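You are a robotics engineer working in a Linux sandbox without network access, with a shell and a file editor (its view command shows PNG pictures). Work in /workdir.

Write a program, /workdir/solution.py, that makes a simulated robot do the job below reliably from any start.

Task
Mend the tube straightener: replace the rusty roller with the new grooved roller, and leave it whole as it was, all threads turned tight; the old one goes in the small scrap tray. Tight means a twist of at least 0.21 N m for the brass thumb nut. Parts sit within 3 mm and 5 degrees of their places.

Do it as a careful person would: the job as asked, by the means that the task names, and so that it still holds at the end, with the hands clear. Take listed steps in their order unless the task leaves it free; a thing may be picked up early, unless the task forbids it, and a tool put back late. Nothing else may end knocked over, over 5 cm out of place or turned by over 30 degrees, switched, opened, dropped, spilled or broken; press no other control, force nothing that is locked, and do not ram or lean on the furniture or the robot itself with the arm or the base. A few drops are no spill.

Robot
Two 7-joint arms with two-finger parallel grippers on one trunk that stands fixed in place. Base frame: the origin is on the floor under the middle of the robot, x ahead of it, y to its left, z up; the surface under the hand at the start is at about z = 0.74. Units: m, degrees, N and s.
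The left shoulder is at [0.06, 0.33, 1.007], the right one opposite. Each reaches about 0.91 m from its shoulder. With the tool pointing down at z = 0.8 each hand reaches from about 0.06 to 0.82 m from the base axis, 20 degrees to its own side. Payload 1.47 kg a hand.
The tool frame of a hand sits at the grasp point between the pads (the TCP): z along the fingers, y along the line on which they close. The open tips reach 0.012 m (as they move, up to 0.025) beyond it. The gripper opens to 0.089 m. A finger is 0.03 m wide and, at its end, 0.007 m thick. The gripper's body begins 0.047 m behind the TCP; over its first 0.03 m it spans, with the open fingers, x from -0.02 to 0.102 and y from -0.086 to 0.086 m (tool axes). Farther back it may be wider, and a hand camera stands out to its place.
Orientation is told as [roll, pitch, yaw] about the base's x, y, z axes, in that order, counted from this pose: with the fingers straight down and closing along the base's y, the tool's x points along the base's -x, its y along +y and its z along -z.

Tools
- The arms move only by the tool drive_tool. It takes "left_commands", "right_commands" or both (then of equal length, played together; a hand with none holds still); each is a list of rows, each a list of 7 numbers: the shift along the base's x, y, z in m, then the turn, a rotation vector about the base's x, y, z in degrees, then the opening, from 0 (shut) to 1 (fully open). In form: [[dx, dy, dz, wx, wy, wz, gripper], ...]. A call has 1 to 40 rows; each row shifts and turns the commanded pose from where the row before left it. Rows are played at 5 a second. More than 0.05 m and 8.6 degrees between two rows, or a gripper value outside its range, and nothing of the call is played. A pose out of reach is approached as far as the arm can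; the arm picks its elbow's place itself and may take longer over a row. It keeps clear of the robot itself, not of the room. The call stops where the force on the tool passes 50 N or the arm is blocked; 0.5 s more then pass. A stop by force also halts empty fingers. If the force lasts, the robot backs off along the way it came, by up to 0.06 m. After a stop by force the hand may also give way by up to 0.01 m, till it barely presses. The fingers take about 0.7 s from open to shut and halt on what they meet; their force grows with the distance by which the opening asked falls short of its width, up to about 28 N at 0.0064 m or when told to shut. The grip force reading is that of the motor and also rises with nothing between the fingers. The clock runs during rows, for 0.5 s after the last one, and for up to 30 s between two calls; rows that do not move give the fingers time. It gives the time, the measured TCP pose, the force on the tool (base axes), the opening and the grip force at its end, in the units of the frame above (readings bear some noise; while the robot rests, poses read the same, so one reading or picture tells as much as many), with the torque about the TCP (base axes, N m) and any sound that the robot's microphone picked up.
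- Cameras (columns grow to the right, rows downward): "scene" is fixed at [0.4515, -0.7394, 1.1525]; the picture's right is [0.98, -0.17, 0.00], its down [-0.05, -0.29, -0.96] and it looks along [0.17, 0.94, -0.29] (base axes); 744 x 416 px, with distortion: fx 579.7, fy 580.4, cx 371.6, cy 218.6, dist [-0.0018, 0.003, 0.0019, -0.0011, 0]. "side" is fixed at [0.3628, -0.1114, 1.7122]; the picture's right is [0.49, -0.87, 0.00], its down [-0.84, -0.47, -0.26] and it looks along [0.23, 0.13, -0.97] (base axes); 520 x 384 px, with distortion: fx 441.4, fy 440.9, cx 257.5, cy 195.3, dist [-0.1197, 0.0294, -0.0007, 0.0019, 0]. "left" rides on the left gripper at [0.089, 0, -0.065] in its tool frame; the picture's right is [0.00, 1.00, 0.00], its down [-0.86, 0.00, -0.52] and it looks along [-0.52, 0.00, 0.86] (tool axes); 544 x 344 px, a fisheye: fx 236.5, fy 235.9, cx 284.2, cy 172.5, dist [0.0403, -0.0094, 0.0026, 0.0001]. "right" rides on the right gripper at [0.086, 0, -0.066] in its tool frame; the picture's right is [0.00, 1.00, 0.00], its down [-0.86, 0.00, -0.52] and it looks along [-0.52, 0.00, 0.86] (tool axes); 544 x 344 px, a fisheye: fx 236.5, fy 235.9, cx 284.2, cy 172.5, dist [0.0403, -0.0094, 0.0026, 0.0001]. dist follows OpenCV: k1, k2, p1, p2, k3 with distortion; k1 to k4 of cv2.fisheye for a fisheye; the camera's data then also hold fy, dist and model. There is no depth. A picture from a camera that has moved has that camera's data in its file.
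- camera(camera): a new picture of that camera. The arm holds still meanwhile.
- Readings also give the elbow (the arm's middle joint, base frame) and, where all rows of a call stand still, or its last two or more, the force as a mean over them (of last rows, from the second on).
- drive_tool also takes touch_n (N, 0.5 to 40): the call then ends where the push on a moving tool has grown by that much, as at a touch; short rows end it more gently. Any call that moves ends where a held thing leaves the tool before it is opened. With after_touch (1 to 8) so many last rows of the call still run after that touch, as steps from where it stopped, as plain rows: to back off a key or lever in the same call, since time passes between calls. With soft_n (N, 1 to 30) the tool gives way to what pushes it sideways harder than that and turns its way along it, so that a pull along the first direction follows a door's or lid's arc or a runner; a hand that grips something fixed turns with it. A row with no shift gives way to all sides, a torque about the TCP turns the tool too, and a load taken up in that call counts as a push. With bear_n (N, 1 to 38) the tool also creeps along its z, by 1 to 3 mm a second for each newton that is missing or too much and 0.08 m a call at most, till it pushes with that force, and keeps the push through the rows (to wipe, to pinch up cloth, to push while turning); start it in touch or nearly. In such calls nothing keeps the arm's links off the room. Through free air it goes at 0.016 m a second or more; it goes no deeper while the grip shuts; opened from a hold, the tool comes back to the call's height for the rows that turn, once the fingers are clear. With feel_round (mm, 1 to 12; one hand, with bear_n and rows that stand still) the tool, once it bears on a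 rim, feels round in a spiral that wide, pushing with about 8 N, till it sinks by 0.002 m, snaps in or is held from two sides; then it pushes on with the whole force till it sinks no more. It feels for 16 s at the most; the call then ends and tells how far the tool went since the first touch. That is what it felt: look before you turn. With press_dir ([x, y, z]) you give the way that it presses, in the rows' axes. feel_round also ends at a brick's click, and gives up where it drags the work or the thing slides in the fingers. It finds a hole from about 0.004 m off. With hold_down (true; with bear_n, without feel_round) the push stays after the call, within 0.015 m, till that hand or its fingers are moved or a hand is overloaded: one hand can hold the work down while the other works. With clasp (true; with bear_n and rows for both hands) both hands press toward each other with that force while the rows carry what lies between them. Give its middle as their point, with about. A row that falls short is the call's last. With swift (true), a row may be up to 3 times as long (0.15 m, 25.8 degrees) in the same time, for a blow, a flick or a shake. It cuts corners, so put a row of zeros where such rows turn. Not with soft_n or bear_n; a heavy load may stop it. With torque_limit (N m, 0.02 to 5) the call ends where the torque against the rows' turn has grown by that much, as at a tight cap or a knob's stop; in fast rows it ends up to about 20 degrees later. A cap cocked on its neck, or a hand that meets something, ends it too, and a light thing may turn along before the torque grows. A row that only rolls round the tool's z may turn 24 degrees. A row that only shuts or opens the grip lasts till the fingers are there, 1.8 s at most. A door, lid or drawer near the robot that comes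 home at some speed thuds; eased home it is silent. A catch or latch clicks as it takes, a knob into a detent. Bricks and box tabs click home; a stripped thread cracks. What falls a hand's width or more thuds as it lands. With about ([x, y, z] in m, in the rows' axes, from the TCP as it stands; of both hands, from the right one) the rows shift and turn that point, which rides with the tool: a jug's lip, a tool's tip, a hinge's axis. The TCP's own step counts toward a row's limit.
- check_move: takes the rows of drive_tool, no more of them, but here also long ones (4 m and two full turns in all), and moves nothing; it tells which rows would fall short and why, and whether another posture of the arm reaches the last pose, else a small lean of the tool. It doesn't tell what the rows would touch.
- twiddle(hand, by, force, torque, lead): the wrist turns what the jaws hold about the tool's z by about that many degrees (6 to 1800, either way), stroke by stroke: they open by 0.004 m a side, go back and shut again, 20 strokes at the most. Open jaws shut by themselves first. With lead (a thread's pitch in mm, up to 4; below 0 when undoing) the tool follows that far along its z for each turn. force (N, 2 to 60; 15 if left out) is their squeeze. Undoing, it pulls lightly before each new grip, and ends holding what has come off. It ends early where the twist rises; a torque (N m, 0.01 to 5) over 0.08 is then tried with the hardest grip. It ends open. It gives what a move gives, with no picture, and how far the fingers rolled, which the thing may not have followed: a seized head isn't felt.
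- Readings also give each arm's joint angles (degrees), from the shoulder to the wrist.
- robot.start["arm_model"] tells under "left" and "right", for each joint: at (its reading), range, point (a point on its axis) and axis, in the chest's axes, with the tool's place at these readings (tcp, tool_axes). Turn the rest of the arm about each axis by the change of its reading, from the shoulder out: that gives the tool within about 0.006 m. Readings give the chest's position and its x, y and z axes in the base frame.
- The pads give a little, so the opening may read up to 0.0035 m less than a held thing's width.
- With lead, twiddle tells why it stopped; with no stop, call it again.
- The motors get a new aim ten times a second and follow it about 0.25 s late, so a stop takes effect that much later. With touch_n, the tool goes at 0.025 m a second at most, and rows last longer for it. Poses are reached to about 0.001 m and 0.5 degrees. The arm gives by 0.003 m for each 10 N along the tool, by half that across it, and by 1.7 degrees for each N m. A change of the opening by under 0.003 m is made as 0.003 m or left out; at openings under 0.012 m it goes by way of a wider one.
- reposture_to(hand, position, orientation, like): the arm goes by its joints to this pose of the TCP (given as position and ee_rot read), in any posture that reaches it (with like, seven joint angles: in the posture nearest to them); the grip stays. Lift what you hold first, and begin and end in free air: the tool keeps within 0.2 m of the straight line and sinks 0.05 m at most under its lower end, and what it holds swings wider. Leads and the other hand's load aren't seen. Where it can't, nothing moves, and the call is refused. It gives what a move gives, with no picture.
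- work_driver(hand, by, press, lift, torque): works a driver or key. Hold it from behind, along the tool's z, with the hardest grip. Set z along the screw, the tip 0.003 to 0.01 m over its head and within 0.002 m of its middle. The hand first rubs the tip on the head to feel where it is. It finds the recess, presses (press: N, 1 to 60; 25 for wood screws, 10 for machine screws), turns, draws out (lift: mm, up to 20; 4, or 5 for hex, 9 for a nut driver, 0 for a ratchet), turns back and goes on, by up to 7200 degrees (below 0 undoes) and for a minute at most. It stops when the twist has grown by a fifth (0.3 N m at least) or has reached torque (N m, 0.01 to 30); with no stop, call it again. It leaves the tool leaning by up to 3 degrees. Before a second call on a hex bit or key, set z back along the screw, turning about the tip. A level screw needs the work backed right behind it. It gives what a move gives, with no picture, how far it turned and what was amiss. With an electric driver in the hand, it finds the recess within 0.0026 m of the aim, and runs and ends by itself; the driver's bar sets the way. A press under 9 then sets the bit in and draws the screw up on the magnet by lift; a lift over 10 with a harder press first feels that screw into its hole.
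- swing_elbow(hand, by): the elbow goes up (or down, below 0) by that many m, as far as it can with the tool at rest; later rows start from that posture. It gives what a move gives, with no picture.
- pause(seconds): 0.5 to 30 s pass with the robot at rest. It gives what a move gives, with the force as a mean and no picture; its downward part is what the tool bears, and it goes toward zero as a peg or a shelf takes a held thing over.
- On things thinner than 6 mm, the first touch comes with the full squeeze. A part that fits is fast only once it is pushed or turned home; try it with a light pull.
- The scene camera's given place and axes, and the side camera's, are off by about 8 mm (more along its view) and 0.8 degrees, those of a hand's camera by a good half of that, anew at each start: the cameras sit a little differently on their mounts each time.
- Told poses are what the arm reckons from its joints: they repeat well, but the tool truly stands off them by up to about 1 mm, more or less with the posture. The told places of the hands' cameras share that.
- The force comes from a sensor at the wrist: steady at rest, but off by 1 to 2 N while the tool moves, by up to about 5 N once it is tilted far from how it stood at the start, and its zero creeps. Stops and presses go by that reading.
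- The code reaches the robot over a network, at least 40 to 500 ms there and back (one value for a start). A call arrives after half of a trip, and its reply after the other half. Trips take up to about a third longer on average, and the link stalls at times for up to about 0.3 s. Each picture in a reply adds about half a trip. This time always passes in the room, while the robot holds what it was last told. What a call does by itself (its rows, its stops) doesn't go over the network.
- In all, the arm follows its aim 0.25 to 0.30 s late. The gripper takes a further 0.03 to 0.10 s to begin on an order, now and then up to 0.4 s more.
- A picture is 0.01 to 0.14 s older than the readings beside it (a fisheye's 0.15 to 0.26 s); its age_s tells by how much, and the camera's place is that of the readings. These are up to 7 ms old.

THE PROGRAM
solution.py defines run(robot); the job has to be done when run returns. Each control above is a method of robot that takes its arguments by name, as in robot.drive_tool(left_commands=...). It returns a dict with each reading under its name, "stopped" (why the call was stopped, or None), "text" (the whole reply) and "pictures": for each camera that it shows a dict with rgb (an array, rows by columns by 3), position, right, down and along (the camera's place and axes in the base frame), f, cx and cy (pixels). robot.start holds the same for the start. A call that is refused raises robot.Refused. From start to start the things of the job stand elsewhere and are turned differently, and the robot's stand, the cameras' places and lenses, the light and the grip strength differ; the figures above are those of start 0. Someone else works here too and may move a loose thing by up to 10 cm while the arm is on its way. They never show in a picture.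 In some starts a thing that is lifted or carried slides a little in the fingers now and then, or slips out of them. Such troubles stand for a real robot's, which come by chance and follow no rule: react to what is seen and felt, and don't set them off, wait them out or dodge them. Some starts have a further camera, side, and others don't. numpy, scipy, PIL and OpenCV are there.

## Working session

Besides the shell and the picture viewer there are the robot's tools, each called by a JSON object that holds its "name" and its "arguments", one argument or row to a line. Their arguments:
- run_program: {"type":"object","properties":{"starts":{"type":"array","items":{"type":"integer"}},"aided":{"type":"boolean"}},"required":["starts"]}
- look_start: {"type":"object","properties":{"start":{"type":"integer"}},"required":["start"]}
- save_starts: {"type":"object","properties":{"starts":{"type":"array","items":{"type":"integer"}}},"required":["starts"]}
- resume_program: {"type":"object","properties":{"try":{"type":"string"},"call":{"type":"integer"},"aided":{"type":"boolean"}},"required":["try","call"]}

Start 0 reads:
time_s: 0.0
left_position: [0.4284, 0.1759, 1.0497]
left_ee_rot: [0.1, 0.0, 0.0]
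left_contact_force: [-0.1, 0.0, 0.0]
left_moment: [0.0, -0.02, 0.0]
left_finger_gap: 0.0889
left_grip_force: 0.1
left_joint angles: [39.4, -16.0, -14.5, 119.3, -4.1, 76.3, -153.6]
left_elbow: [0.0439, 0.3601, 1.3031]
right_position: [0.4237, -0.1876, 1.0629]
right_ee_rot: [0.1, -0.1, 0.0]
right_contact_force: [0.0, 0.0, 0.0]
right_moment: [0.0, 0.0, 0.0]
right_finger_gap: 0.0889
right_grip_force: 0.1
right_joint angles: [82.2, -28.9, -47.9, 118.0, -21.2, 82.7, -139.0]
right_elbow: [0.0841, -0.4449, 1.28]
chest position: [0.0001, 0.0002, 1.0071]
chest axes: [[1.0, 0.0004, 0.0], [-0.0004, 1.0, 0.0], [0.0, 0.0, 1.0]]
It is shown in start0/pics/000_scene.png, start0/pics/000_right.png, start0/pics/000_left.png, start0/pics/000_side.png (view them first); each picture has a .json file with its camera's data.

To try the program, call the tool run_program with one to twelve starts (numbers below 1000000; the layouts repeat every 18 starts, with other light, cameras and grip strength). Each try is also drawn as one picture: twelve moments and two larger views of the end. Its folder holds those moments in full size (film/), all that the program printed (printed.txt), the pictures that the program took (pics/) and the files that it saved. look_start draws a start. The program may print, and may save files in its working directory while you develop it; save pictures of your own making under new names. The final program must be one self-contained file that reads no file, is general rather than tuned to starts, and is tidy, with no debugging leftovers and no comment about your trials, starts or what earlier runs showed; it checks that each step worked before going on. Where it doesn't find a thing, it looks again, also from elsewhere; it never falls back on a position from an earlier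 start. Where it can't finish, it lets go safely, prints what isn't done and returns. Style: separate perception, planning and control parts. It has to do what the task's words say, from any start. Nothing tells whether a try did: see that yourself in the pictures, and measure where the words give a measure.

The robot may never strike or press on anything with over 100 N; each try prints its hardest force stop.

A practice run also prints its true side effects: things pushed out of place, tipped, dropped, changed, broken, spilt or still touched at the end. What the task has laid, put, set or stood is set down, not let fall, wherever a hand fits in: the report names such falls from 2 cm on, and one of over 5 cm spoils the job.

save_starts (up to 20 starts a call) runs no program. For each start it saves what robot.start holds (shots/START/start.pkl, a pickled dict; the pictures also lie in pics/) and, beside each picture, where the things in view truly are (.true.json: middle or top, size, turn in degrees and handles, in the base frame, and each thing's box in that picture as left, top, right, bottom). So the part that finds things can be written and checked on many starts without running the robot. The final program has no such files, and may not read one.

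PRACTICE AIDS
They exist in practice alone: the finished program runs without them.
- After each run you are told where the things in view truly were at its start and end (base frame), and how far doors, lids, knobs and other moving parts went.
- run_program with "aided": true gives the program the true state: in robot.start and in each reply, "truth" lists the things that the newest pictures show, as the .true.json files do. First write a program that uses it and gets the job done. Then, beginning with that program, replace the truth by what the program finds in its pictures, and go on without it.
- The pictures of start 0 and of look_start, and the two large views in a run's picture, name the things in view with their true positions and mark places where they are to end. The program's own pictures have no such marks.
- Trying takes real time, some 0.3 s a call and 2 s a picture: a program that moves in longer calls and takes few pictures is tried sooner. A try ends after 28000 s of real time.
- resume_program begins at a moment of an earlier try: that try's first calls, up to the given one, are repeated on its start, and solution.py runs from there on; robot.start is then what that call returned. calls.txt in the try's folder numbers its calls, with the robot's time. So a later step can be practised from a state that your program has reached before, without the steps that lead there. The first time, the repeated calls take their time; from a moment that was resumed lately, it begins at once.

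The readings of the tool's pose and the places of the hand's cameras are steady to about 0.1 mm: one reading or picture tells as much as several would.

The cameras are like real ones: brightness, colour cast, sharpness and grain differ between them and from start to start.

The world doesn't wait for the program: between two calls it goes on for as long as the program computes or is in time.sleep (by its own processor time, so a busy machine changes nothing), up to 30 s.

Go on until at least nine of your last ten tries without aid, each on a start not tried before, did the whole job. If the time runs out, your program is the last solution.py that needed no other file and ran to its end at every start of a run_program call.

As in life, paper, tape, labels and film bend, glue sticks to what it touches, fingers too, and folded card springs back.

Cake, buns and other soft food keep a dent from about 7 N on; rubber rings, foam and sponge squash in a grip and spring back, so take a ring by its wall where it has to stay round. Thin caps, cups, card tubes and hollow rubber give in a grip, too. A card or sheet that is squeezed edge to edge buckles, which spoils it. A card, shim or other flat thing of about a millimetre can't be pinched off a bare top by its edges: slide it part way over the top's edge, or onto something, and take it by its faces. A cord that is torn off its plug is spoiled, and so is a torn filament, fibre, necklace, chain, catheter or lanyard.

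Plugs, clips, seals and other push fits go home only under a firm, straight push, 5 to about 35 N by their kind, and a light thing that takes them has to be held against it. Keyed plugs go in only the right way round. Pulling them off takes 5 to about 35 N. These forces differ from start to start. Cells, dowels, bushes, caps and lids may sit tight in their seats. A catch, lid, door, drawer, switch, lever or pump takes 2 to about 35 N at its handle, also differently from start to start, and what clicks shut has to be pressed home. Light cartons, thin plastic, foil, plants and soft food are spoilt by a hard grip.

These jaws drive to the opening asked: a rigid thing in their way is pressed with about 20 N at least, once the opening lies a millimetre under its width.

```bash
cd /workdir; ls -laR . | head -50; cat start0/pics/*.json; nproc; free -g; python3 -c "import cv2, numpy, scipy; print(cv2.__version__, numpy.__version__, scipy.__version__)"
```

```text
.:
total 16
drwxr-xr-x  4 agent agent 4096 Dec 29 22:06 .
drwxr-xr-x 22 root  root  4096 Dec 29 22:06 ..
drwxr-xr-x  2 agent agent 4096 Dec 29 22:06 pics
drwxr-xr-x  3 agent agent 4096 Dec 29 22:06 start0

./pics:
total 8
drwxr-xr-x 2 agent agent 4096 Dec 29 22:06 .
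drwxr-xr-x 4 agent agent 4096 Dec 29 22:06 ..

./start0:
total 12
drwxr-xr-x 3 agent agent 4096 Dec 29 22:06 .
drwxr-xr-x 4 agent agent 4096 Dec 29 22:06 ..
drwxr-xr-x 2 agent agent 4096 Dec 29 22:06 pics

./start0/pics:
total 1380
drwxr-xr-x 2 agent agent   4096 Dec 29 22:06 .
drwxr-xr-x 3 agent agent   4096 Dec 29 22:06 ..
-rw-r--r-- 1 agent agent    271 Jan  1  1970 000_left.json
-rw-r--r-- 1 agent agent 280000 Jan  1  1970 000_left.png
-rw-r--r-- 1 agent agent    273 Jan  1  1970 000_right.json
-rw-r--r-- 1 agent agent 287224 Jan  1  1970 000_right.png
-rw-r--r-- 1 agent agent    275 Jan  1  1970 000_scene.json
-rw-r--r-- 1 agent agent 486937 Jan  1  1970 000_scene.png
-rw-r--r-- 1 agent agent    278 Jan  1  1970 000_side.json
-rw-r--r-- 1 agent agent 325029 Jan  1  1970 000_side.png
{"position": [0.3406, 0.1757, 1.1138], "right": [-0.0017, 1.0, 0.0006], "down": [0.8556, 0.0011, 0.5176], "along": [0.5176, 0.0014, -0.8556], "f": 236.5, "cx": 284.2, "cy": 172.5, "fy": 235.9, "dist": [0.0403, -0.0094, 0.0026, 0.0001], "model": "fisheye", "age_s": 0.185}{"position": [0.3374, -0.1871, 1.1291], "right": [-0.0006, 1.0, 0.0013], "down": [0.8546, -0.0001, 0.5193], "along": [0.5193, 0.0014, -0.8546], "f": 236.5, "cx": 284.2, "cy": 172.5, "fy": 235.9, "dist": [0.0403, -0.0094, 0.0026, 0.0001], "model": "fisheye", "age_s": 0.243}{"position": [0.4515, -0.7394, 1.1525], "right": [0.9848, -0.1739, 0.0], "down": [-0.051, -0.2887, -0.956], "along": [0.1663, 0.9415, -0.2932], "f": 579.7, "cx": 371.6, "cy": 218.6, "fy": 580.4, "dist": [-0.0018, 0.003, 0.0019, -0.0011, 0], "model": "radial", "age_s": 0.075}{"position": [0.3628, -0.1114, 1.7122], "right": [0.4904, -0.8715, 0.0], "down": [-0.8414, -0.4734, -0.2606], "along": [0.2272, 0.1278, -0.9654], "f": 441.4, "cx": 257.5, "cy": 195.3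, "fy": 440.9, "dist": [-0.1197, 0.0294, -0.0007, 0.0019, 0], "model": "radial", "age_s": 0.052}2
               total        used        free      shared  buff/cache   available
Mem:               3           0           3           0           0           3
Swap:              0           0           0
4.12.0 2.3.5 1.16.1
```

View /workdir/start0/pics/000_scene.png

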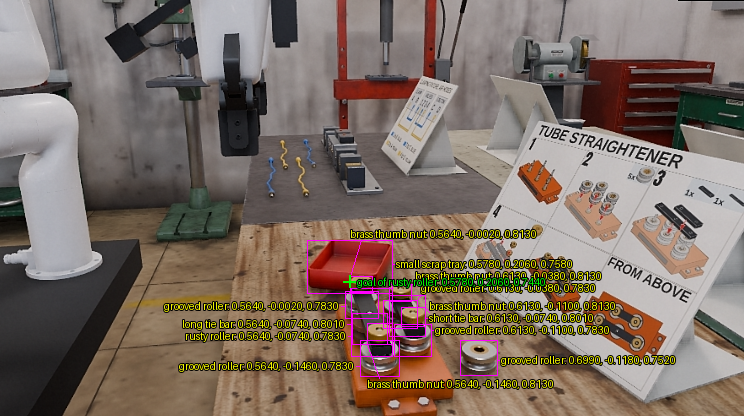

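View /workdir/start0/pics/000_right.png

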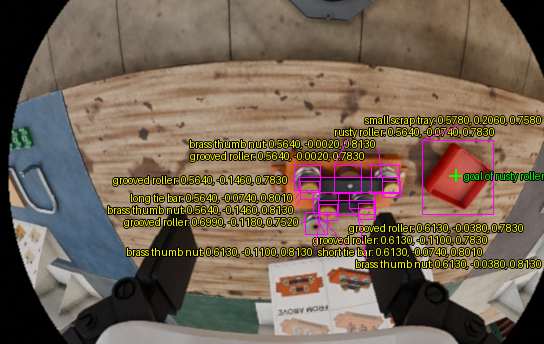

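View /workdir/start0/pics/000_left.png

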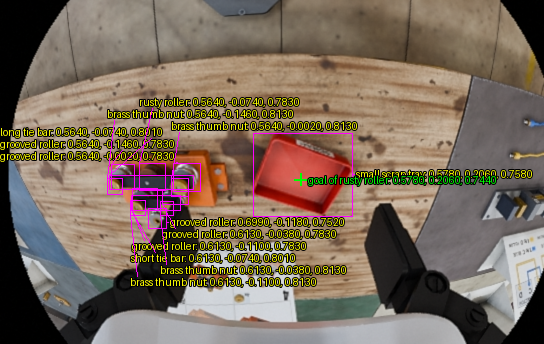

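View /workdir/start0/pics/000_side.png

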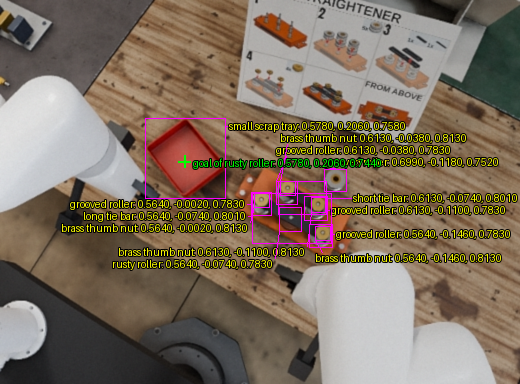

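{"name": "save_starts", "arguments": {
  "starts": [0,1,2,3,4,5,6,7,8,9,10,11,12,13,14,15,16,17]
}}

```text
shots/0: start.pkl, pics/000_scene.true.json, pics/000_right.true.json, pics/000_left.true.json, pics/000_side.true.json
shots/1: start.pkl, pics/000_scene.true.json, pics/000_right.true.json, pics/000_left.true.json, pics/000_side.true.json
shots/2: start.pkl, pics/000_scene.true.json, pics/000_right.true.json, pics/000_left.true.json, pics/000_side.true.json
shots/3: start.pkl, pics/000_scene.true.json, pics/000_right.true.json, pics/000_left.true.json, pics/000_side.true.json
shots/4: start.pkl, pics/000_scene.true.json, pics/000_right.true.json, pics/000_left.true.json, pics/000_side.true.json
shots/5: start.pkl, pics/000_scene.true.json, pics/000_right.true.json, pics/000_left.true.json, pics/000_side.true.json
shots/6: start.pkl, pics/000_scene.true.json, pics/000_right.true.json, pics/000_left.true.json, pics/000_side.true.json
shots/7: start.pkl, pics/000_scene.true.json, pics/000_right.true.json, pics/000_left.true.json, pics/000_side.true.json
shots/8: start.pkl, pics/000_scene.true.json, pics/000_right.true.json, pics/000_left.true.json, pics/000_side.true.json
shots/9: start.pkl, pics/000_scene.true.json, pics/000_right.true.json, pics/000_left.true.json, pics/000_side.true.json
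shots/10: start.pkl, pics/000_scene.true.json, pics/000_right.true.json, pics/000_left.true.json, pics/000_side.true.json
shots/11: start.pkl, pics/000_scene.true.json, pics/000_right.true.json, pics/000_left.true.json, pics/000_side.true.json
shots/12: start.pkl, pics/000_scene.true.json, pics/000_right.true.json, pics/000_left.true.json, pics/000_side.true.json
shots/13: start.pkl, pics/000_scene.true.json, pics/000_right.true.json, pics/000_left.true.json, pics/000_side.true.json
shots/14: start.pkl, pics/000_scene.true.json, pics/000_right.true.json, pics/000_left.true.json, pics/000_side.true.json
shots/15: start.pkl, pics/000_scene.true.json, pics/000_right.true.json, pics/000_left.true.json, pics/000_side.true.json
shots/16: start.pkl, pics/000_scene.true.json, pics/000_right.true.json, pics/000_left.true.json, pics/000_side.true.json
shots/17: start.pkl, pics/000_scene.true.json, pics/000_right.true.json, pics/000_left.true.json, pics/000_side.true.json
```

```bash
cd /workdir; ls shots/0 shots/0/pics; cat shots/0/pics/000_scene.true.json; echo; python3 -c "
import pickle
s=pickle.load(open('shots/0/start.pkl','rb'))
for k,v in s.items():
    if k=='pictures':
        for c,p in v.items(): print(c,{a:(b if a!='rgb' else b.shape) for a,b in p.items()})
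    else: print(k,':',v)
"
```

```text
shots/0:
pics
start.pkl

shots/0/pics:
000_left.json
000_left.png
000_left.true.json
000_right.json
000_right.png
000_right.true.json
000_scene.json
000_scene.png
000_scene.true.json
000_side.json
000_side.png
000_side.true.json
{"time_s": 0.0, "things": [{"name": "grooved roller", "centre": [0.564, -0.002, 0.783], "size": [0.046, 0.046, 0.024], "yaw": -90.0, "tilt": 0, "foot_top_z": [0.771, 0.795], "box": [345, 291, 378, 318]}, {"name": "grooved roller", "centre": [0.699, -0.118, 0.752], "size": [0.046, 0.046, 0.024], "yaw": -36.0, "tilt": 0, "foot_top_z": [0.74, 0.764], "box": [460, 340, 497, 375]}, {"name": "grooved roller", "centre": [0.564, -0.146, 0.783], "size": [0.046, 0.046, 0.024], "yaw": -90.0, "tilt": 0, "foot_top_z": [0.771, 0.795], "box": [360, 340, 399, 376]}, {"name": "grooved roller", "centre": [0.613, -0.038, 0.783], "size": [0.046, 0.046, 0.024], "yaw": -90.0, "tilt": 0, "foot_top_z": [0.771, 0.795], "box": [383, 300, 417, 328]}, {"name": "grooved roller", "centre": [0.613, -0.11, 0.783], "size": [0.046, 0.046, 0.024], "yaw": -90.0, "tilt": 0, "foot_top_z": [0.771, 0.795], "box": [394, 324, 431, 356]}, {"name": "long tie bar", "centre": [0.564, -0.074, 0.801], "size": [0.176, 0.024, 0.01], "yaw": -90.0, "tilt": 0, "foot_top_z": [0.796, 0.806], "box": [351, 288, 392, 356]}, {"name": "short tie bar", "centre": [0.613, -0.074, 0.801], "size": [0.104, 0.024, 0.01], "yaw": -90.0, "tilt": 0, "foot_top_z": [0.796, 0.806], "box": [389, 295, 425, 336]}, {"name": "brass thumb nut", "centre": [0.564, -0.002, 0.813], "size": [0.03, 0.03, 0.015], "yaw": -90.0, "tilt": 0, "foot_top_z": [0.806, 0.821], "box": [350, 276, 372, 292]}, {"name": "brass thumb nut", "centre": [0.564, -0.146, 0.813], "size": [0.03, 0.03, 0.015], "yaw":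 -90.0, "tilt": 0, "foot_top_z": [0.806, 0.821], "box": [367, 323, 392, 344]}, {"name": "brass thumb nut", "centre": [0.613, -0.038, 0.813], "size": [0.03, 0.03, 0.015], "yaw": -90.0, "tilt": 0, "foot_top_z": [0.806, 0.821], "box": [389, 284, 411, 301]}, {"name": "brass thumb nut", "centre": [0.613, -0.11, 0.813], "size": [0.03, 0.03, 0.015], "yaw": -90.0, "tilt": 0, "foot_top_z": [0.806, 0.821], "box": [401, 307, 425, 326]}, {"name": "rusty roller", "centre": [0.564, -0.074, 0.783], "size": [0.046, 0.046, 0.024], "yaw": -90.0, "tilt": 0, "foot_top_z": [0.771, 0.795], "box": [352, 313, 387, 344]}, {"name": "strt scrap", "top": [0.578, 0.206, 0.744], "size": [0.144, 0.114], "yaw": -112.0}, {"name": "small scrap tray", "centre": [0.578, 0.206, 0.758], "size": [0.15, 0.12, 0.036], "yaw": -112.0, "tilt": 0, "foot_top_z": [0.74, 0.776], "box": [307, 240, 392, 293]}]}
stopped : None
text : time_s: 0.0
left_position: [0.4284, 0.1759, 1.0497]
left_ee_rot: [0.1, 0.0, 0.0]
left_contact_force: [-0.1, 0.0, 0.0]
left_moment: [0.0, -0.02, 0.0]
left_finger_gap: 0.0889
left_grip_force: 0.1
left_joint angles: [39.4, -16.0, -14.5, 119.3, -4.1, 76.3, -153.6]
left_elbow: [0.0439, 0.3601, 1.3031]
right_position: [0.4237, -0.1876, 1.0629]
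right_ee_rot: [0.1, -0.1, 0.0]
right_contact_force: [0.0, 0.0, 0.0]
right_moment: [0.0, 0.0, 0.0]
right_finger_gap: 0.0889
right_grip_force: 0.1
right_joint angles: [82.2, -28.9, -47.9, 118.0, -21.2, 82.7, -139.0]
right_elbow: [0.0841, -0.4449, 1.28]
chest position: [0.0001, 0.0002, 1.0071]
chest axes: [[1.0, 0.0004, 0.0], [-0.0004, 1.0, 0.0], [0.0, 0.0, 1.0]]
time_s : 0.0
left_position : [0.4284, 0.1759, 1.0497]
left_ee_rot : [0.1, 0.0, 0.0]
left_contact_force : [-0.1, 0.0, 0.0]
left_moment : [0.0, -0.02, 0.0]
left_finger_gap : 0.0889
left_grip_force : 0.1
left_joint angles : [39.4, -16.0, -14.5, 119.3, -4.1, 76.3, -153.6]
left_elbow : [0.0439, 0.3601, 1.3031]
right_position : [0.4237, -0.1876, 1.0629]
right_ee_rot : [0.1, -0.1, 0.0]
right_contact_force : [0.0, 0.0, 0.0]
right_moment : [0.0, 0.0, 0.0]
right_finger_gap : 0.0889
right_grip_force : 0.1
right_joint angles : [82.2, -28.9, -47.9, 118.0, -21.2, 82.7, -139.0]
right_elbow : [0.0841, -0.4449, 1.28]
chest position : [0.0001, 0.0002, 1.0071]
chest axes : [[1.0, 0.0004, 0.0], [-0.0004, 1.0, 0.0], [0.0, 0.0, 1.0]]
scene {'position': array([ 0.4515, -0.7394,  1.1525]), 'right': array([ 0.9848, -0.1739,  0.    ]), 'down': array([-0.051 , -0.2887, -0.956 ]), 'along': array([ 0.1663,  0.9415, -0.2932]), 'f': 579.7, 'cx': 371.6, 'cy': 218.6, 'fy': 580.4, 'dist': array([-0.0018,  0.003 ,  0.0019, -0.0011,  0.    ]), 'model': 'radial', 'age_s': 0.075, 'rgb': (416, 744, 3)}
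right {'position': array([ 0.3374, -0.1871,  1.1291]), 'right': array([-6.0e-04,  1.0e+00,  1.3e-03]), 'down': array([ 8.546e-01, -1.000e-04,  5.193e-01]), 'along': array([ 0.5193,  0.0014, -0.8546]), 'f': 236.5, 'cx': 284.2, 'cy': 172.5, 'fy': 235.9, 'dist': array([ 0.0403, -0.0094,  0.0026,  0.0001]), 'model': 'fisheye', 'age_s': 0.243, 'rgb': (344, 544, 3)}
left {'position': array([0.3406, 0.1757, 1.1138]), 'right': array([-1.7e-03,  1.0e+00,  6.0e-04]), 'down': array([0.8556, 0.0011, 0.5176]), 'along': array([ 0.5176,  0.0014, -0.8556]), 'f': 236.5, 'cx': 284.2, 'cy': 172.5, 'fy': 235.9, 'dist': array([ 0.0403, -0.0094,  0.0026,  0.0001]), 'model': 'fisheye', 'age_s': 0.185, 'rgb': (344, 544, 3)}
side {'position': array([ 0.3628, -0.1114,  1.7122]), 'right': array([ 0.4904, -0.8715,  0.    ]), 'down': array([-0.8414, -0.4734, -0.2606]), 'along': array([ 0.2272,  0.1278, -0.9654]), 'f': 441.4, 'cx': 257.5, 'cy': 195.3, 'fy': 440.9, 'dist': array([-0.1197,  0.0294, -0.0007,  0.0019,  0.    ]), 'model': 'radial', 'age_s': 0.052, 'rgb': (384, 520, 3)}
arm_model : {'left': {'at': [39.38, -16.0, -14.48, 119.3, -4.13, 76.26, -153.57], 'range': [[-175.0, 175.0], [-116.0, 118.0], [-175.0, 175.0], [-3.0, 181.0], [-175.0, 175.0], [-95.0, 178.0], [-175.0, 175.0]], 'point': [[0.06, 0.33, 0.0], [0.06, 0.33, 0.0], [-0.0024, 0.3813, 0.2816], [0.0437, 0.3604, 0.2957], [0.3605, 0.2091, 0.2893], [0.3605, 0.2091, 0.2893], [0.4286, 0.1754, 0.1923]], 'axis': [[0.0, 0.0, -1.0], [0.6345, 0.7729, 0.0], [0.2131, -0.1749, -0.9612], [0.4286, 0.9008, -0.0689], [-0.8699, 0.4321, 0.2377], [0.4451, 0.8955, 0.001], [-0.0004, -0.0009, 1.0]], 'slides': [False, False, False, False, False, False, False], 'tcp': [0.4287, 0.1756, 0.0425], 'tool_axes': [[-1.0, -0.0001, -0.0004], [-0.0001, 1.0, 0.0009], [0.0004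, 0.0009, -1.0]]}, 'right': {'at': [82.24, -28.92, -47.9, 118.0, -21.22, 82.69, -139.03], 'range': [[-175.0, 175.0], [-116.0, 118.0], [-175.0, 175.0], [-3.0, 181.0], [-175.0, 175.0], [-95.0, 178.0], [-175.0, 175.0]], 'point': [[0.06, -0.33, 0.0], [0.06, -0.33, 0.0], [0.0409, -0.4704, 0.2565], [0.0836, -0.4451, 0.2735], [0.3656, -0.2378, 0.3025], [0.3656, -0.2378, 0.3025], [0.4232, -0.1879, 0.2057]], 'axis': [[0.0, 0.0, 1.0], [-0.9908, 0.1351, 0.0], [-0.0653, -0.4791, 0.8753], [-0.5766, 0.7341, 0.3587], [0.7498, 0.6498, -0.1247], [-0.655, 0.7556, -0.0004], [0.0022, 0.0014, -1.0]], 'slides': [False, False, False, False, False, False, False], 'tcp': [0.4235, -0.1877, 0.0559], 'tool_axes': [[-1.0, 0.0009, -0.0022], [0.0009, 1.0, 0.0014], [0.0022, 0.0014, -1.0]]}}
```

```bash
cd /workdir; cat > tools_truth.py <<'E'
import json,pickle,glob,numpy as np
def truth(n):
    T=[]
    for f in sorted(glob.glob(f'shots/{n}/pics/*.true.json')):
        for t in json.load(open(f))['things']:
            c=t.get('centre',t.get('top'))
            if not any(u['name']==t['name'] and u.get('centre',u.get('top'))==c for u in T): T.append(t)
    return T
if __name__=='__main__':
  for n in range(18):
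    s=pickle.load(open(f'shots/{n}/start.pkl','rb'))
    print('==',n,s['left_position'],s['right_position'],s['chest position'],'scene',s['pictures']['scene']['position'] if 'pictures' in s else s['scene']['position'], list(s['pictures']) if 'pictures' in s else '')
    for t in sorted(truth(n),key=lambda t:t['name']):
        print('  ',t['name'],t.get('centre',t.get('top')),t['size'],t['yaw'])
E
python3 tools_truth.py
```

```text
== 0 [0.4284, 0.1759, 1.0497] [0.4237, -0.1876, 1.0629] [0.0001, 0.0002, 1.0071] scene [ 0.4515 -0.7394  1.1525] ['scene', 'right', 'left', 'side']
   brass thumb nut [0.564, -0.002, 0.813] [0.03, 0.03, 0.015] -90.0
   brass thumb nut [0.564, -0.146, 0.813] [0.03, 0.03, 0.015] -90.0
   brass thumb nut [0.613, -0.038, 0.813] [0.03, 0.03, 0.015] -90.0
   brass thumb nut [0.613, -0.11, 0.813] [0.03, 0.03, 0.015] -90.0
   grooved roller [0.564, -0.002, 0.783] [0.046, 0.046, 0.024] -90.0
   grooved roller [0.699, -0.118, 0.752] [0.046, 0.046, 0.024] -36.0
   grooved roller [0.564, -0.146, 0.783] [0.046, 0.046, 0.024] -90.0
   grooved roller [0.613, -0.038, 0.783] [0.046, 0.046, 0.024] -90.0
   grooved roller [0.613, -0.11, 0.783] [0.046, 0.046, 0.024] -90.0
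   long tie bar [0.564, -0.074, 0.801] [0.176, 0.024, 0.01] -90.0
   rusty roller [0.564, -0.074, 0.783] [0.046, 0.046, 0.024] -90.0
   short tie bar [0.613, -0.074, 0.801] [0.104, 0.024, 0.01] -90.0
   small scrap tray [0.578, 0.206, 0.758] [0.15, 0.12, 0.036] -112.0
   strt scrap [0.578, 0.206, 0.744] [0.144, 0.114] -112.0
== 1 [0.3873, 0.0587, 1.0739] [0.3443, -0.1863, 1.1127] [-0.0001, -0.0002, 1.007] scene [ 0.187  -0.789   1.2245] ['scene', 'right', 'left', 'side']
   brass thumb nut [0.563, -0.052, 0.813] [0.03, 0.03, 0.015] -90.0
   brass thumb nut [0.563, -0.196, 0.813] [0.03, 0.03, 0.015] -90.0
   brass thumb nut [0.612, -0.088, 0.813] [0.03, 0.03, 0.015] -90.0
   brass thumb nut [0.612, -0.16, 0.813] [0.03, 0.03, 0.015] -90.0
   grooved roller [0.563, -0.052, 0.783] [0.046, 0.046, 0.024] -90.0
   grooved roller [0.48, -0.353, 0.752] [0.046, 0.046, 0.024] -167.0
   grooved roller [0.563, -0.196, 0.783] [0.046, 0.046, 0.024] -90.0
   grooved roller [0.612, -0.088, 0.783] [0.046, 0.046, 0.024] -90.0
   grooved roller [0.612, -0.16, 0.783] [0.046, 0.046, 0.024] -90.0
   long tie bar [0.563, -0.124, 0.801] [0.176, 0.024, 0.01] -90.0
   rusty roller [0.563, -0.124, 0.783] [0.046, 0.046, 0.024] -90.0
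   short tie bar [0.612, -0.124, 0.801] [0.104, 0.024, 0.01] -90.0
   strt scrap [0.705, 0.113, 0.744] [0.144, 0.114] -98.0
== 2 [0.396, 0.24, 1.0465] [0.3726, -0.1224, 1.0943] [0.0001, -0.0, 1.0071] scene [0.4881 0.8424 1.2736] ['scene', 'right', 'left', 'side']
   brass thumb nut [0.613, 0.098, 0.813] [0.03, 0.03, 0.015] -90.0
   brass thumb nut [0.614, -0.046, 0.813] [0.03, 0.03, 0.015] -90.0
   brass thumb nut [0.662, 0.062, 0.813] [0.03, 0.03, 0.015] -90.0
   brass thumb nut [0.663, -0.01, 0.813] [0.03, 0.03, 0.015] -90.0
   grooved roller [0.613, 0.098, 0.783] [0.046, 0.046, 0.024] -90.0
   grooved roller [0.756, -0.192, 0.752] [0.046, 0.046, 0.024] 26.0
   grooved roller [0.614, -0.046, 0.783] [0.046, 0.046, 0.024] -90.0
   grooved roller [0.662, 0.062, 0.783] [0.046, 0.046, 0.024] -90.0
   grooved roller [0.663, -0.01, 0.783] [0.046, 0.046, 0.024] -90.0
   long tie bar [0.613, 0.026, 0.801] [0.176, 0.024, 0.01] -90.0
   rusty roller [0.613, 0.026, 0.783] [0.046, 0.046, 0.024] -90.0
   short tie bar [0.662, 0.026, 0.801] [0.104, 0.024, 0.01] -90.0
   small scrap tray [0.654, 0.321, 0.758] [0.15, 0.12, 0.036] -98.0
   strt scrap [0.654, 0.321, 0.744] [0.144, 0.114] -98.0
== 3 [0.4251, 0.1831, 1.0644] [0.365, -0.1418, 1.0783] [0.0, 0.0, 1.0068] scene [-0.1444 -0.8107  1.3793] ['scene', 'right', 'left', 'side']
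   brass thumb nut [0.563, 0.048, 0.813] [0.03, 0.03, 0.015] -90.0
   brass thumb nut [0.564, -0.096, 0.813] [0.03, 0.03, 0.015] -90.0
   brass thumb nut [0.612, 0.012, 0.813] [0.03, 0.03, 0.015] -90.0
   brass thumb nut [0.613, -0.06, 0.813] [0.03, 0.03, 0.015] -90.0
   grooved roller [0.563, 0.048, 0.783] [0.046, 0.046, 0.024] -90.0
   grooved roller [0.628, -0.251, 0.752] [0.046, 0.046, 0.024] -156.0
   grooved roller [0.564, -0.096, 0.783] [0.046, 0.046, 0.024] -90.0
   grooved roller [0.612, 0.012, 0.783] [0.046, 0.046, 0.024] -90.0
   grooved roller [0.613, -0.06, 0.783] [0.046, 0.046, 0.024] -90.0
   long tie bar [0.564, -0.024, 0.801] [0.176, 0.024, 0.01] -90.0
   rusty roller [0.564, -0.024, 0.783] [0.046, 0.046, 0.024] -90.0
   short tie bar [0.613, -0.024, 0.801] [0.104, 0.024, 0.01] -90.0
   small scrap tray [0.62, 0.239, 0.758] [0.15, 0.12, 0.036] -80.0
   strt scrap [0.62, 0.239, 0.744] [0.144, 0.114] -80.0
== 4 [0.3819, 0.0845, 1.1073] [0.3905, -0.2496, 1.0474] [-0.0002, -0.0002, 1.0068] scene [ 0.159  -0.6513  1.1214] ['scene', 'right', 'left', 'side']
   brass thumb nut [0.564, -0.002, 0.813] [0.03, 0.03, 0.015] -90.0
   brass thumb nut [0.564, -0.146, 0.813] [0.03, 0.03, 0.015] -90.0
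   brass thumb nut [0.613, -0.038, 0.813] [0.03, 0.03, 0.015] -90.0
   brass thumb nut [0.613, -0.11, 0.813] [0.03, 0.03, 0.015] -90.0
   grooved roller [0.564, -0.002, 0.783] [0.046, 0.046, 0.024] -90.0
   grooved roller [0.568, -0.259, 0.752] [0.046, 0.046, 0.024] 148.0
   grooved roller [0.564, -0.146, 0.783] [0.046, 0.046, 0.024] -90.0
   grooved roller [0.613, -0.038, 0.783] [0.046, 0.046, 0.024] -90.0
   grooved roller [0.613, -0.11, 0.783] [0.046, 0.046, 0.024] -90.0
   long tie bar [0.564, -0.074, 0.801] [0.176, 0.024, 0.01] -90.0
   rusty roller [0.564, -0.074, 0.783] [0.046, 0.046, 0.024] -90.0
   short tie bar [0.613, -0.074, 0.801] [0.104, 0.024, 0.01] -90.0
   small scrap tray [0.589, 0.194, 0.758] [0.15, 0.12, 0.036] -68.0
   strt scrap [0.589, 0.194, 0.744] [0.144, 0.114] -68.0
== 5 [0.4175, 0.2, 1.0382] [0.4327, -0.1642, 1.0213] [-0.0, -0.0, 1.0069] scene [ 0.496  -0.7414  1.2039] ['scene', 'right', 'left', 'side']
   brass thumb nut [0.613, 0.098, 0.813] [0.03, 0.03, 0.015] -90.0
   brass thumb nut [0.614, -0.046, 0.813] [0.03, 0.03, 0.015] -90.0
   brass thumb nut [0.662, 0.062, 0.813] [0.03, 0.03, 0.015] -90.0
   brass thumb nut [0.663, -0.01, 0.813] [0.03, 0.03, 0.015] -90.0
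   grooved roller [0.613, 0.098, 0.783] [0.046, 0.046, 0.024] -90.0
   grooved roller [0.59, -0.162, 0.752] [0.046, 0.046, 0.024] -157.0
   grooved roller [0.614, -0.046, 0.783] [0.046, 0.046, 0.024] -90.0
   grooved roller [0.662, 0.062, 0.783] [0.046, 0.046, 0.024] -90.0
   grooved roller [0.663, -0.01, 0.783] [0.046, 0.046, 0.024] -90.0
   long tie bar [0.613, 0.026, 0.801] [0.176, 0.024, 0.01] -90.0
   rusty roller [0.613, 0.026, 0.783] [0.046, 0.046, 0.024] -90.0
   short tie bar [0.662, 0.026, 0.801] [0.104, 0.024, 0.01] -90.0
   small scrap tray [0.692, 0.3, 0.758] [0.15, 0.12, 0.036] -57.0
   strt scrap [0.692, 0.3, 0.744] [0.144, 0.114] -57.0
== 6 [0.4585, 0.0667, 1.0355] [0.4377, -0.3883, 1.0762] [0.0001, 0.0001, 1.0069] scene [ 0.1856 -0.8736  1.1368] ['scene', 'right', 'left', 'side']
   brass thumb nut [0.563, -0.102, 0.813] [0.03, 0.03, 0.015] -90.0
   brass thumb nut [0.563, -0.246, 0.813] [0.03, 0.03, 0.015] -90.0
   brass thumb nut [0.612, -0.138, 0.813] [0.03, 0.03, 0.015] -90.0
   brass thumb nut [0.612, -0.21, 0.813] [0.03, 0.03, 0.015] -90.0
   grooved roller [0.563, -0.102, 0.783] [0.046, 0.046, 0.024] -90.0
   grooved roller [0.675, -0.418, 0.752] [0.046, 0.046, 0.024] -73.0
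   grooved roller [0.563, -0.246, 0.783] [0.046, 0.046, 0.024] -90.0
   grooved roller [0.612, -0.138, 0.783] [0.046, 0.046, 0.024] -90.0
   grooved roller [0.612, -0.21, 0.783] [0.046, 0.046, 0.024] -90.0
   long tie bar [0.563, -0.174, 0.801] [0.176, 0.024, 0.01] -90.0
   rusty roller [0.563, -0.174, 0.783] [0.046, 0.046, 0.024] -90.0
   short tie bar [0.612, -0.174, 0.801] [0.104, 0.024, 0.01] -90.0
   small scrap tray [0.563, 0.094, 0.758] [0.15, 0.12, 0.036] -80.0
   strt scrap [0.563, 0.094, 0.744] [0.144, 0.114] -80.0
== 7 [0.3575, 0.1596, 1.0976] [0.3979, -0.2365, 1.0755] [0.0001, 0.0002, 1.007] scene [ 0.3536 -0.7671  1.0948] ['scene', 'right', 'left', 'side']
   brass thumb nut [0.614, -0.002, 0.813] [0.03, 0.03, 0.015] -90.0
   brass thumb nut [0.614, -0.146, 0.813] [0.03, 0.03, 0.015] -90.0
   brass thumb nut [0.663, -0.038, 0.813] [0.03, 0.03, 0.015] -90.0
   brass thumb nut [0.663, -0.11, 0.813] [0.03, 0.03, 0.015] -90.0
   grooved roller [0.614, -0.002, 0.783] [0.046, 0.046, 0.024] -90.0
   grooved roller [0.716, -0.248, 0.752] [0.046, 0.046, 0.024] 26.0
   grooved roller [0.614, -0.146, 0.783] [0.046, 0.046, 0.024] -90.0
   grooved roller [0.663, -0.038, 0.783] [0.046, 0.046, 0.024] -90.0
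   grooved roller [0.663, -0.11, 0.783] [0.046, 0.046, 0.024] -90.0
   long tie bar [0.614, -0.074, 0.801] [0.176, 0.024, 0.01] -90.0
   rusty roller [0.614, -0.074, 0.783] [0.046, 0.046, 0.024] -90.0
   short tie bar [0.663, -0.074, 0.801] [0.104, 0.024, 0.01] -90.0
   small scrap tray [0.631, 0.181, 0.758] [0.15, 0.12, 0.036] -63.0
   strt scrap [0.631, 0.181, 0.744] [0.144, 0.114] -63.0
== 8 [0.3753, 0.1112, 1.1116] [0.3928, -0.2449, 1.0785] [-0.0001, -0.0001, 1.007] scene [ 0.2673 -0.7878  1.1131] ['scene', 'right', 'left', 'side']
   brass thumb nut [0.564, -0.052, 0.813] [0.03, 0.03, 0.015] -90.0
   brass thumb nut [0.564, -0.196, 0.813] [0.03, 0.03, 0.015] -90.0
   brass thumb nut [0.613, -0.088, 0.813] [0.03, 0.03, 0.015] -90.0
   brass thumb nut [0.613, -0.16, 0.813] [0.03, 0.03, 0.015] -90.0
   grooved roller [0.564, -0.052, 0.783] [0.046, 0.046, 0.024] -90.0
   grooved roller [0.479, -0.281, 0.752] [0.046, 0.046, 0.024] -32.0
   grooved roller [0.564, -0.196, 0.783] [0.046, 0.046, 0.024] -90.0
   grooved roller [0.613, -0.088, 0.783] [0.046, 0.046, 0.024] -90.0
   grooved roller [0.613, -0.16, 0.783] [0.046, 0.046, 0.024] -90.0
   long tie bar [0.564, -0.124, 0.801] [0.176, 0.024, 0.01] -90.0
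   rusty roller [0.564, -0.124, 0.783] [0.046, 0.046, 0.024] -90.0
   short tie bar [0.613, -0.124, 0.801] [0.104, 0.024, 0.01] -90.0
   small scrap tray [0.541, 0.11, 0.758] [0.15, 0.12, 0.036] -55.0
   strt scrap [0.541, 0.11, 0.744] [0.144, 0.114] -55.0
== 9 [0.3725, 0.1205, 1.1004] [0.3878, -0.2518, 1.1138] [0.0, -0.0001, 1.0071] scene [0.3405 0.6724 1.1168] ['scene', 'right', 'left', 'side']
   brass thumb nut [0.564, -0.052, 0.813] [0.03, 0.03, 0.015] -90.0
   brass thumb nut [0.564, -0.196, 0.813] [0.03, 0.03, 0.015] -90.0
   brass thumb nut [0.613, -0.088, 0.813] [0.03, 0.03, 0.015] -90.0
   brass thumb nut [0.613, -0.16, 0.813] [0.03, 0.03, 0.015] -90.0
   grooved roller [0.564, -0.052, 0.783] [0.046, 0.046, 0.024] -90.0
   grooved roller [0.559, -0.374, 0.752] [0.046, 0.046, 0.024] 52.0
   grooved roller [0.564, -0.196, 0.783] [0.046, 0.046, 0.024] -90.0
   grooved roller [0.613, -0.088, 0.783] [0.046, 0.046, 0.024] -90.0
   grooved roller [0.613, -0.16, 0.783] [0.046, 0.046, 0.024] -90.0
   long tie bar [0.564, -0.124, 0.801] [0.176, 0.024, 0.01] -90.0
   rusty roller [0.564, -0.124, 0.783] [0.046, 0.046, 0.024] -90.0
   short tie bar [0.613, -0.124, 0.801] [0.104, 0.024, 0.01] -90.0
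   small scrap tray [0.569, 0.148, 0.758] [0.15, 0.12, 0.036] -87.0
   strt scrap [0.569, 0.148, 0.744] [0.144, 0.114] -87.0
== 10 [0.4438, 0.132, 1.0323] [0.3432, -0.1885, 1.1162] [-0.0001, -0.0001, 1.007] scene [ 0.2272 -0.7626  1.2028] ['scene', 'right', 'left', 'side']
   brass thumb nut [0.563, -0.002, 0.813] [0.03, 0.03, 0.015] -90.0
   brass thumb nut [0.563, -0.146, 0.813] [0.03, 0.03, 0.015] -90.0
   brass thumb nut [0.612, -0.038, 0.813] [0.03, 0.03, 0.015] -90.0
   brass thumb nut [0.612, -0.11, 0.813] [0.03, 0.03, 0.015] -90.0
   grooved roller [0.563, -0.002, 0.783] [0.046, 0.046, 0.024] -90.0
   grooved roller [0.478, -0.064, 0.752] [0.046, 0.046, 0.024] -14.0
   grooved roller [0.563, -0.146, 0.783] [0.046, 0.046, 0.024] -90.0
   grooved roller [0.612, -0.038, 0.783] [0.046, 0.046, 0.024] -90.0
   grooved roller [0.612, -0.11, 0.783] [0.046, 0.046, 0.024] -90.0
   long tie bar [0.563, -0.074, 0.801] [0.176, 0.024, 0.01] -90.0
   rusty roller [0.563, -0.074, 0.783] [0.046, 0.046, 0.024] -90.0
   short tie bar [0.612, -0.074, 0.801] [0.104, 0.024, 0.01] -90.0
   small scrap tray [0.655, 0.209, 0.758] [0.15, 0.12, 0.036] -76.0
   strt scrap [0.655, 0.209, 0.744] [0.144, 0.114] -76.0
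== 11 [0.4442, 0.1293, 1.0503] [0.4016, -0.2299, 1.0522] [-0.0, 0.0001, 1.0071] scene [0.1911 0.6883 1.1415] ['scene', 'right', 'left', 'side']
   brass thumb nut [0.564, -0.002, 0.813] [0.03, 0.03, 0.015] -90.0
   brass thumb nut [0.564, -0.146, 0.813] [0.03, 0.03, 0.015] -90.0
   brass thumb nut [0.613, -0.038, 0.813] [0.03, 0.03, 0.015] -90.0
   brass thumb nut [0.613, -0.11, 0.813] [0.03, 0.03, 0.015] -90.0
   grooved roller [0.564, -0.002, 0.783] [0.046, 0.046, 0.024] -90.0
   grooved roller [0.439, -0.134, 0.752] [0.046, 0.046, 0.024] -115.0
   grooved roller [0.564, -0.146, 0.783] [0.046, 0.046, 0.024] -90.0
   grooved roller [0.613, -0.038, 0.783] [0.046, 0.046, 0.024] -90.0
   grooved roller [0.613, -0.11, 0.783] [0.046, 0.046, 0.024] -90.0
   long tie bar [0.564, -0.074, 0.801] [0.176, 0.024, 0.01] -90.0
   rusty roller [0.564, -0.074, 0.783] [0.046, 0.046, 0.024] -90.0
   short tie bar [0.613, -0.074, 0.801] [0.104, 0.024, 0.01] -90.0
   small scrap tray [0.513, 0.182, 0.758] [0.15, 0.12, 0.036] -61.0
   strt scrap [0.513, 0.182, 0.744] [0.144, 0.114] -61.0
== 12 [0.4536, 0.0912, 1.0126] [0.4113, -0.2132, 1.0796] [0.0001, 0.0002, 1.007] scene [ 0.3803 -0.8941  1.142 ] ['scene', 'right', 'left', 'side']
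   brass thumb nut [0.564, -0.052, 0.813] [0.03, 0.03, 0.015] -90.0
   brass thumb nut [0.564, -0.196, 0.813] [0.03, 0.03, 0.015] -90.0
   brass thumb nut [0.613, -0.088, 0.813] [0.03, 0.03, 0.015] -90.0
   brass thumb nut [0.613, -0.16, 0.813] [0.03, 0.03, 0.015] -90.0
   grooved roller [0.564, -0.052, 0.783] [0.046, 0.046, 0.024] -90.0
   grooved roller [0.533, -0.421, 0.752] [0.046, 0.046, 0.024] -156.0
   grooved roller [0.564, -0.196, 0.783] [0.046, 0.046, 0.024] -90.0
   grooved roller [0.613, -0.088, 0.783] [0.046, 0.046, 0.024] -90.0
   grooved roller [0.613, -0.16, 0.783] [0.046, 0.046, 0.024] -90.0
   long tie bar [0.564, -0.124, 0.801] [0.176, 0.024, 0.01] -90.0
   rusty roller [0.564, -0.124, 0.783] [0.046, 0.046, 0.024] -90.0
   short tie bar [0.613, -0.124, 0.801] [0.104, 0.024, 0.01] -90.0
   small scrap tray [0.629, 0.128, 0.758] [0.15, 0.12, 0.036] -96.0
   strt scrap [0.629, 0.128, 0.744] [0.144, 0.114] -96.0
== 13 [0.348, 0.1802, 1.1067] [0.4296, -0.1728, 1.0319] [-0.0001, -0.0002, 1.0071] scene [0.2397 1.1113 1.3236] ['scene', 'right', 'left', 'side']
   brass thumb nut [0.613, 0.098, 0.813] [0.03, 0.03, 0.015] -90.0
   brass thumb nut [0.614, -0.046, 0.813] [0.03, 0.03, 0.015] -90.0
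   brass thumb nut [0.662, 0.062, 0.813] [0.03, 0.03, 0.015] -90.0
   brass thumb nut [0.663, -0.01, 0.813] [0.03, 0.03, 0.015] -90.0
   grooved roller [0.613, 0.098, 0.783] [0.046, 0.046, 0.024] -90.0
   grooved roller [0.756, -0.108, 0.752] [0.046, 0.046, 0.024] -178.0
   grooved roller [0.614, -0.046, 0.783] [0.046, 0.046, 0.024] -90.0
   grooved roller [0.662, 0.062, 0.783] [0.046, 0.046, 0.024] -90.0
   grooved roller [0.663, -0.01, 0.783] [0.046, 0.046, 0.024] -90.0
   long tie bar [0.613, 0.026, 0.801] [0.176, 0.024, 0.01] -90.0
   rusty roller [0.613, 0.026, 0.783] [0.046, 0.046, 0.024] -90.0
   short tie bar [0.662, 0.026, 0.801] [0.104, 0.024, 0.01] -90.0
   small scrap tray [0.559, 0.255, 0.758] [0.15, 0.12, 0.036] -81.0
   strt scrap [0.559, 0.255, 0.744] [0.144, 0.114] -81.0
== 14 [0.353, 0.1701, 1.1101] [0.3733, -0.1179, 1.0764] [0.0, 0.0001, 1.0069] scene [ 0.2127 -0.5806  1.1713] ['scene', 'right', 'left', 'side']
   brass thumb nut [0.563, 0.048, 0.813] [0.03, 0.03, 0.015] -90.0
   brass thumb nut [0.564, -0.096, 0.813] [0.03, 0.03, 0.015] -90.0
   brass thumb nut [0.612, 0.012, 0.813] [0.03, 0.03, 0.015] -90.0
   brass thumb nut [0.613, -0.06, 0.813] [0.03, 0.03, 0.015] -90.0
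   grooved roller [0.563, 0.048, 0.783] [0.046, 0.046, 0.024] -90.0
   grooved roller [0.708, 0.019, 0.752] [0.046, 0.046, 0.024] 145.0
   grooved roller [0.564, -0.096, 0.783] [0.046, 0.046, 0.024] -90.0
   grooved roller [0.612, 0.012, 0.783] [0.046, 0.046, 0.024] -90.0
   grooved roller [0.613, -0.06, 0.783] [0.046, 0.046, 0.024] -90.0
   long tie bar [0.564, -0.024, 0.801] [0.176, 0.024, 0.01] -90.0
   rusty roller [0.564, -0.024, 0.783] [0.046, 0.046, 0.024] -90.0
   short tie bar [0.613, -0.024, 0.801] [0.104, 0.024, 0.01] -90.0
   small scrap tray [0.564, 0.247, 0.758] [0.15, 0.12, 0.036] -69.0
   strt scrap [0.564, 0.247, 0.744] [0.144, 0.114] -69.0
== 15 [0.4002, 0.2324, 1.0363] [0.3805, -0.0928, 1.1008] [0.0, -0.0002, 1.007] scene [ 0.1991 -0.6244  1.1591] ['scene', 'right', 'left', 'side']
   brass thumb nut [0.613, 0.098, 0.813] [0.03, 0.03, 0.015] -90.0
   brass thumb nut [0.614, -0.046, 0.813] [0.03, 0.03, 0.015] -90.0
   brass thumb nut [0.662, 0.062, 0.813] [0.03, 0.03, 0.015] -90.0
   brass thumb nut [0.663, -0.01, 0.813] [0.03, 0.03, 0.015] -90.0
   grooved roller [0.613, 0.098, 0.783] [0.046, 0.046, 0.024] -90.0
   grooved roller [0.71, -0.151, 0.752] [0.046, 0.046, 0.024] -78.0
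   grooved roller [0.614, -0.046, 0.783] [0.046, 0.046, 0.024] -90.0
   grooved roller [0.662, 0.062, 0.783] [0.046, 0.046, 0.024] -90.0
   grooved roller [0.663, -0.01, 0.783] [0.046, 0.046, 0.024] -90.0
   long tie bar [0.613, 0.026, 0.801] [0.176, 0.024, 0.01] -90.0
   rusty roller [0.613, 0.026, 0.783] [0.046, 0.046, 0.024] -90.0
   short tie bar [0.662, 0.026, 0.801] [0.104, 0.024, 0.01] -90.0
   small scrap tray [0.631, 0.291, 0.758] [0.15, 0.12, 0.036] -99.0
   strt scrap [0.631, 0.291, 0.744] [0.144, 0.114] -99.0
== 16 [0.4347, 0.1593, 1.0137] [0.3588, -0.1559, 1.0965] [-0.0001, -0.0, 1.0069] scene [ 0.5528 -0.7179  1.2119] ['scene', 'right', 'left', 'side']
   brass thumb nut [0.613, 0.048, 0.813] [0.03, 0.03, 0.015] -90.0
   brass thumb nut [0.613, -0.096, 0.813] [0.03, 0.03, 0.015] -90.0
   brass thumb nut [0.662, 0.012, 0.813] [0.03, 0.03, 0.015] -90.0
   brass thumb nut [0.662, -0.06, 0.813] [0.03, 0.03, 0.015] -90.0
   grooved roller [0.613, 0.048, 0.783] [0.046, 0.046, 0.024] -90.0
   grooved roller [0.767, 0.023, 0.752] [0.046, 0.046, 0.024] -133.0
   grooved roller [0.613, -0.096, 0.783] [0.046, 0.046, 0.024] -90.0
   grooved roller [0.662, 0.012, 0.783] [0.046, 0.046, 0.024] -90.0
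   grooved roller [0.662, -0.06, 0.783] [0.046, 0.046, 0.024] -90.0
   long tie bar [0.613, -0.024, 0.801] [0.176, 0.024, 0.01] -90.0
   rusty roller [0.613, -0.024, 0.783] [0.046, 0.046, 0.024] -90.0
   short tie bar [0.662, -0.024, 0.801] [0.104, 0.024, 0.01] -90.0
   small scrap tray [0.63, 0.226, 0.758] [0.15, 0.12, 0.036] -93.0
   strt scrap [0.63, 0.226, 0.744] [0.144, 0.114] -93.0
== 17 [0.4269, 0.1806, 1.0152] [0.3908, -0.2473, 1.1053] [0.0001, 0.0, 1.0072] scene [ 0.1804 -0.7324  1.0856] ['scene', 'right', 'left', 'side']
   brass thumb nut [0.564, -0.002, 0.813] [0.03, 0.03, 0.015] -90.0
   brass thumb nut [0.564, -0.146, 0.813] [0.03, 0.03, 0.015] -90.0
   brass thumb nut [0.613, -0.038, 0.813] [0.03, 0.03, 0.015] -90.0
   brass thumb nut [0.613, -0.11, 0.813] [0.03, 0.03, 0.015] -90.0
   grooved roller [0.564, -0.002, 0.783] [0.046, 0.046, 0.024] -90.0
   grooved roller [0.629, -0.329, 0.752] [0.046, 0.046, 0.024] -22.0
   grooved roller [0.564, -0.146, 0.783] [0.046, 0.046, 0.024] -90.0
   grooved roller [0.613, -0.038, 0.783] [0.046, 0.046, 0.024] -90.0
   grooved roller [0.613, -0.11, 0.783] [0.046, 0.046, 0.024] -90.0
   long tie bar [0.564, -0.074, 0.801] [0.176, 0.024, 0.01] -90.0
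   rusty roller [0.564, -0.074, 0.783] [0.046, 0.046, 0.024] -90.0
   short tie bar [0.613, -0.074, 0.801] [0.104, 0.024, 0.01] -90.0
   small scrap tray [0.64, 0.159, 0.758] [0.15, 0.12, 0.036] -102.0
   strt scrap [0.64, 0.159, 0.744] [0.144, 0.114] -102.0
```

```bash
cd /workdir; mkdir -p view; python3 -c "
import cv2,numpy as np
for cam in ['scene','side','right','left']:
    ims=[cv2.imread(f'shots/{n}/pics/000_{cam}.png') for n in range(18)]
    print(cam,[i.shape for i in ims])
im=cv2.imread('shots/0/pics/000_scene.png')
cv2.imwrite('view/a.png',cv2.resize(im,None,fx=2.2,fy=2.2,interpolation=cv2.INTER_CUBIC))
"
```

```text
scene [(416, 744, 3), (416, 744, 3), (416, 744, 3), (416, 744, 3), (416, 744, 3), (416, 744, 3), (416, 744, 3), (416, 744, 3), (416, 744, 3), (416, 744, 3), (416, 744, 3), (416, 744, 3), (416, 744, 3), (416, 744, 3), (416, 744, 3), (416, 744, 3), (416, 744, 3), (416, 744, 3)]
side [(384, 520, 3), (384, 520, 3), (384, 520, 3), (384, 520, 3), (384, 520, 3), (384, 520, 3), (384, 520, 3), (384, 520, 3), (384, 520, 3), (384, 520, 3), (384, 520, 3), (384, 520, 3), (384, 520, 3), (384, 520, 3), (384, 520, 3), (384, 520, 3), (384, 520, 3), (384, 520, 3)]
right [(344, 544, 3), (344, 544, 3), (344, 544, 3), (344, 544, 3), (344, 544, 3), (344, 544, 3), (344, 544, 3), (344, 544, 3), (344, 544, 3), (344, 544, 3), (344, 544, 3), (344, 544, 3), (344, 544, 3), (344, 544, 3), (344, 544, 3), (344, 544, 3), (344, 544, 3), (344, 544, 3)]
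left [(344, 544, 3), (344, 544, 3), (344, 544, 3), (344, 544, 3), (344, 544, 3), (344, 544, 3), (344, 544, 3), (344, 544, 3), (344, 544, 3), (344, 544, 3), (344, 544, 3), (344, 544, 3), (344, 544, 3), (344, 544, 3), (344, 544, 3), (344, 544, 3), (344, 544, 3), (344, 544, 3)]
```

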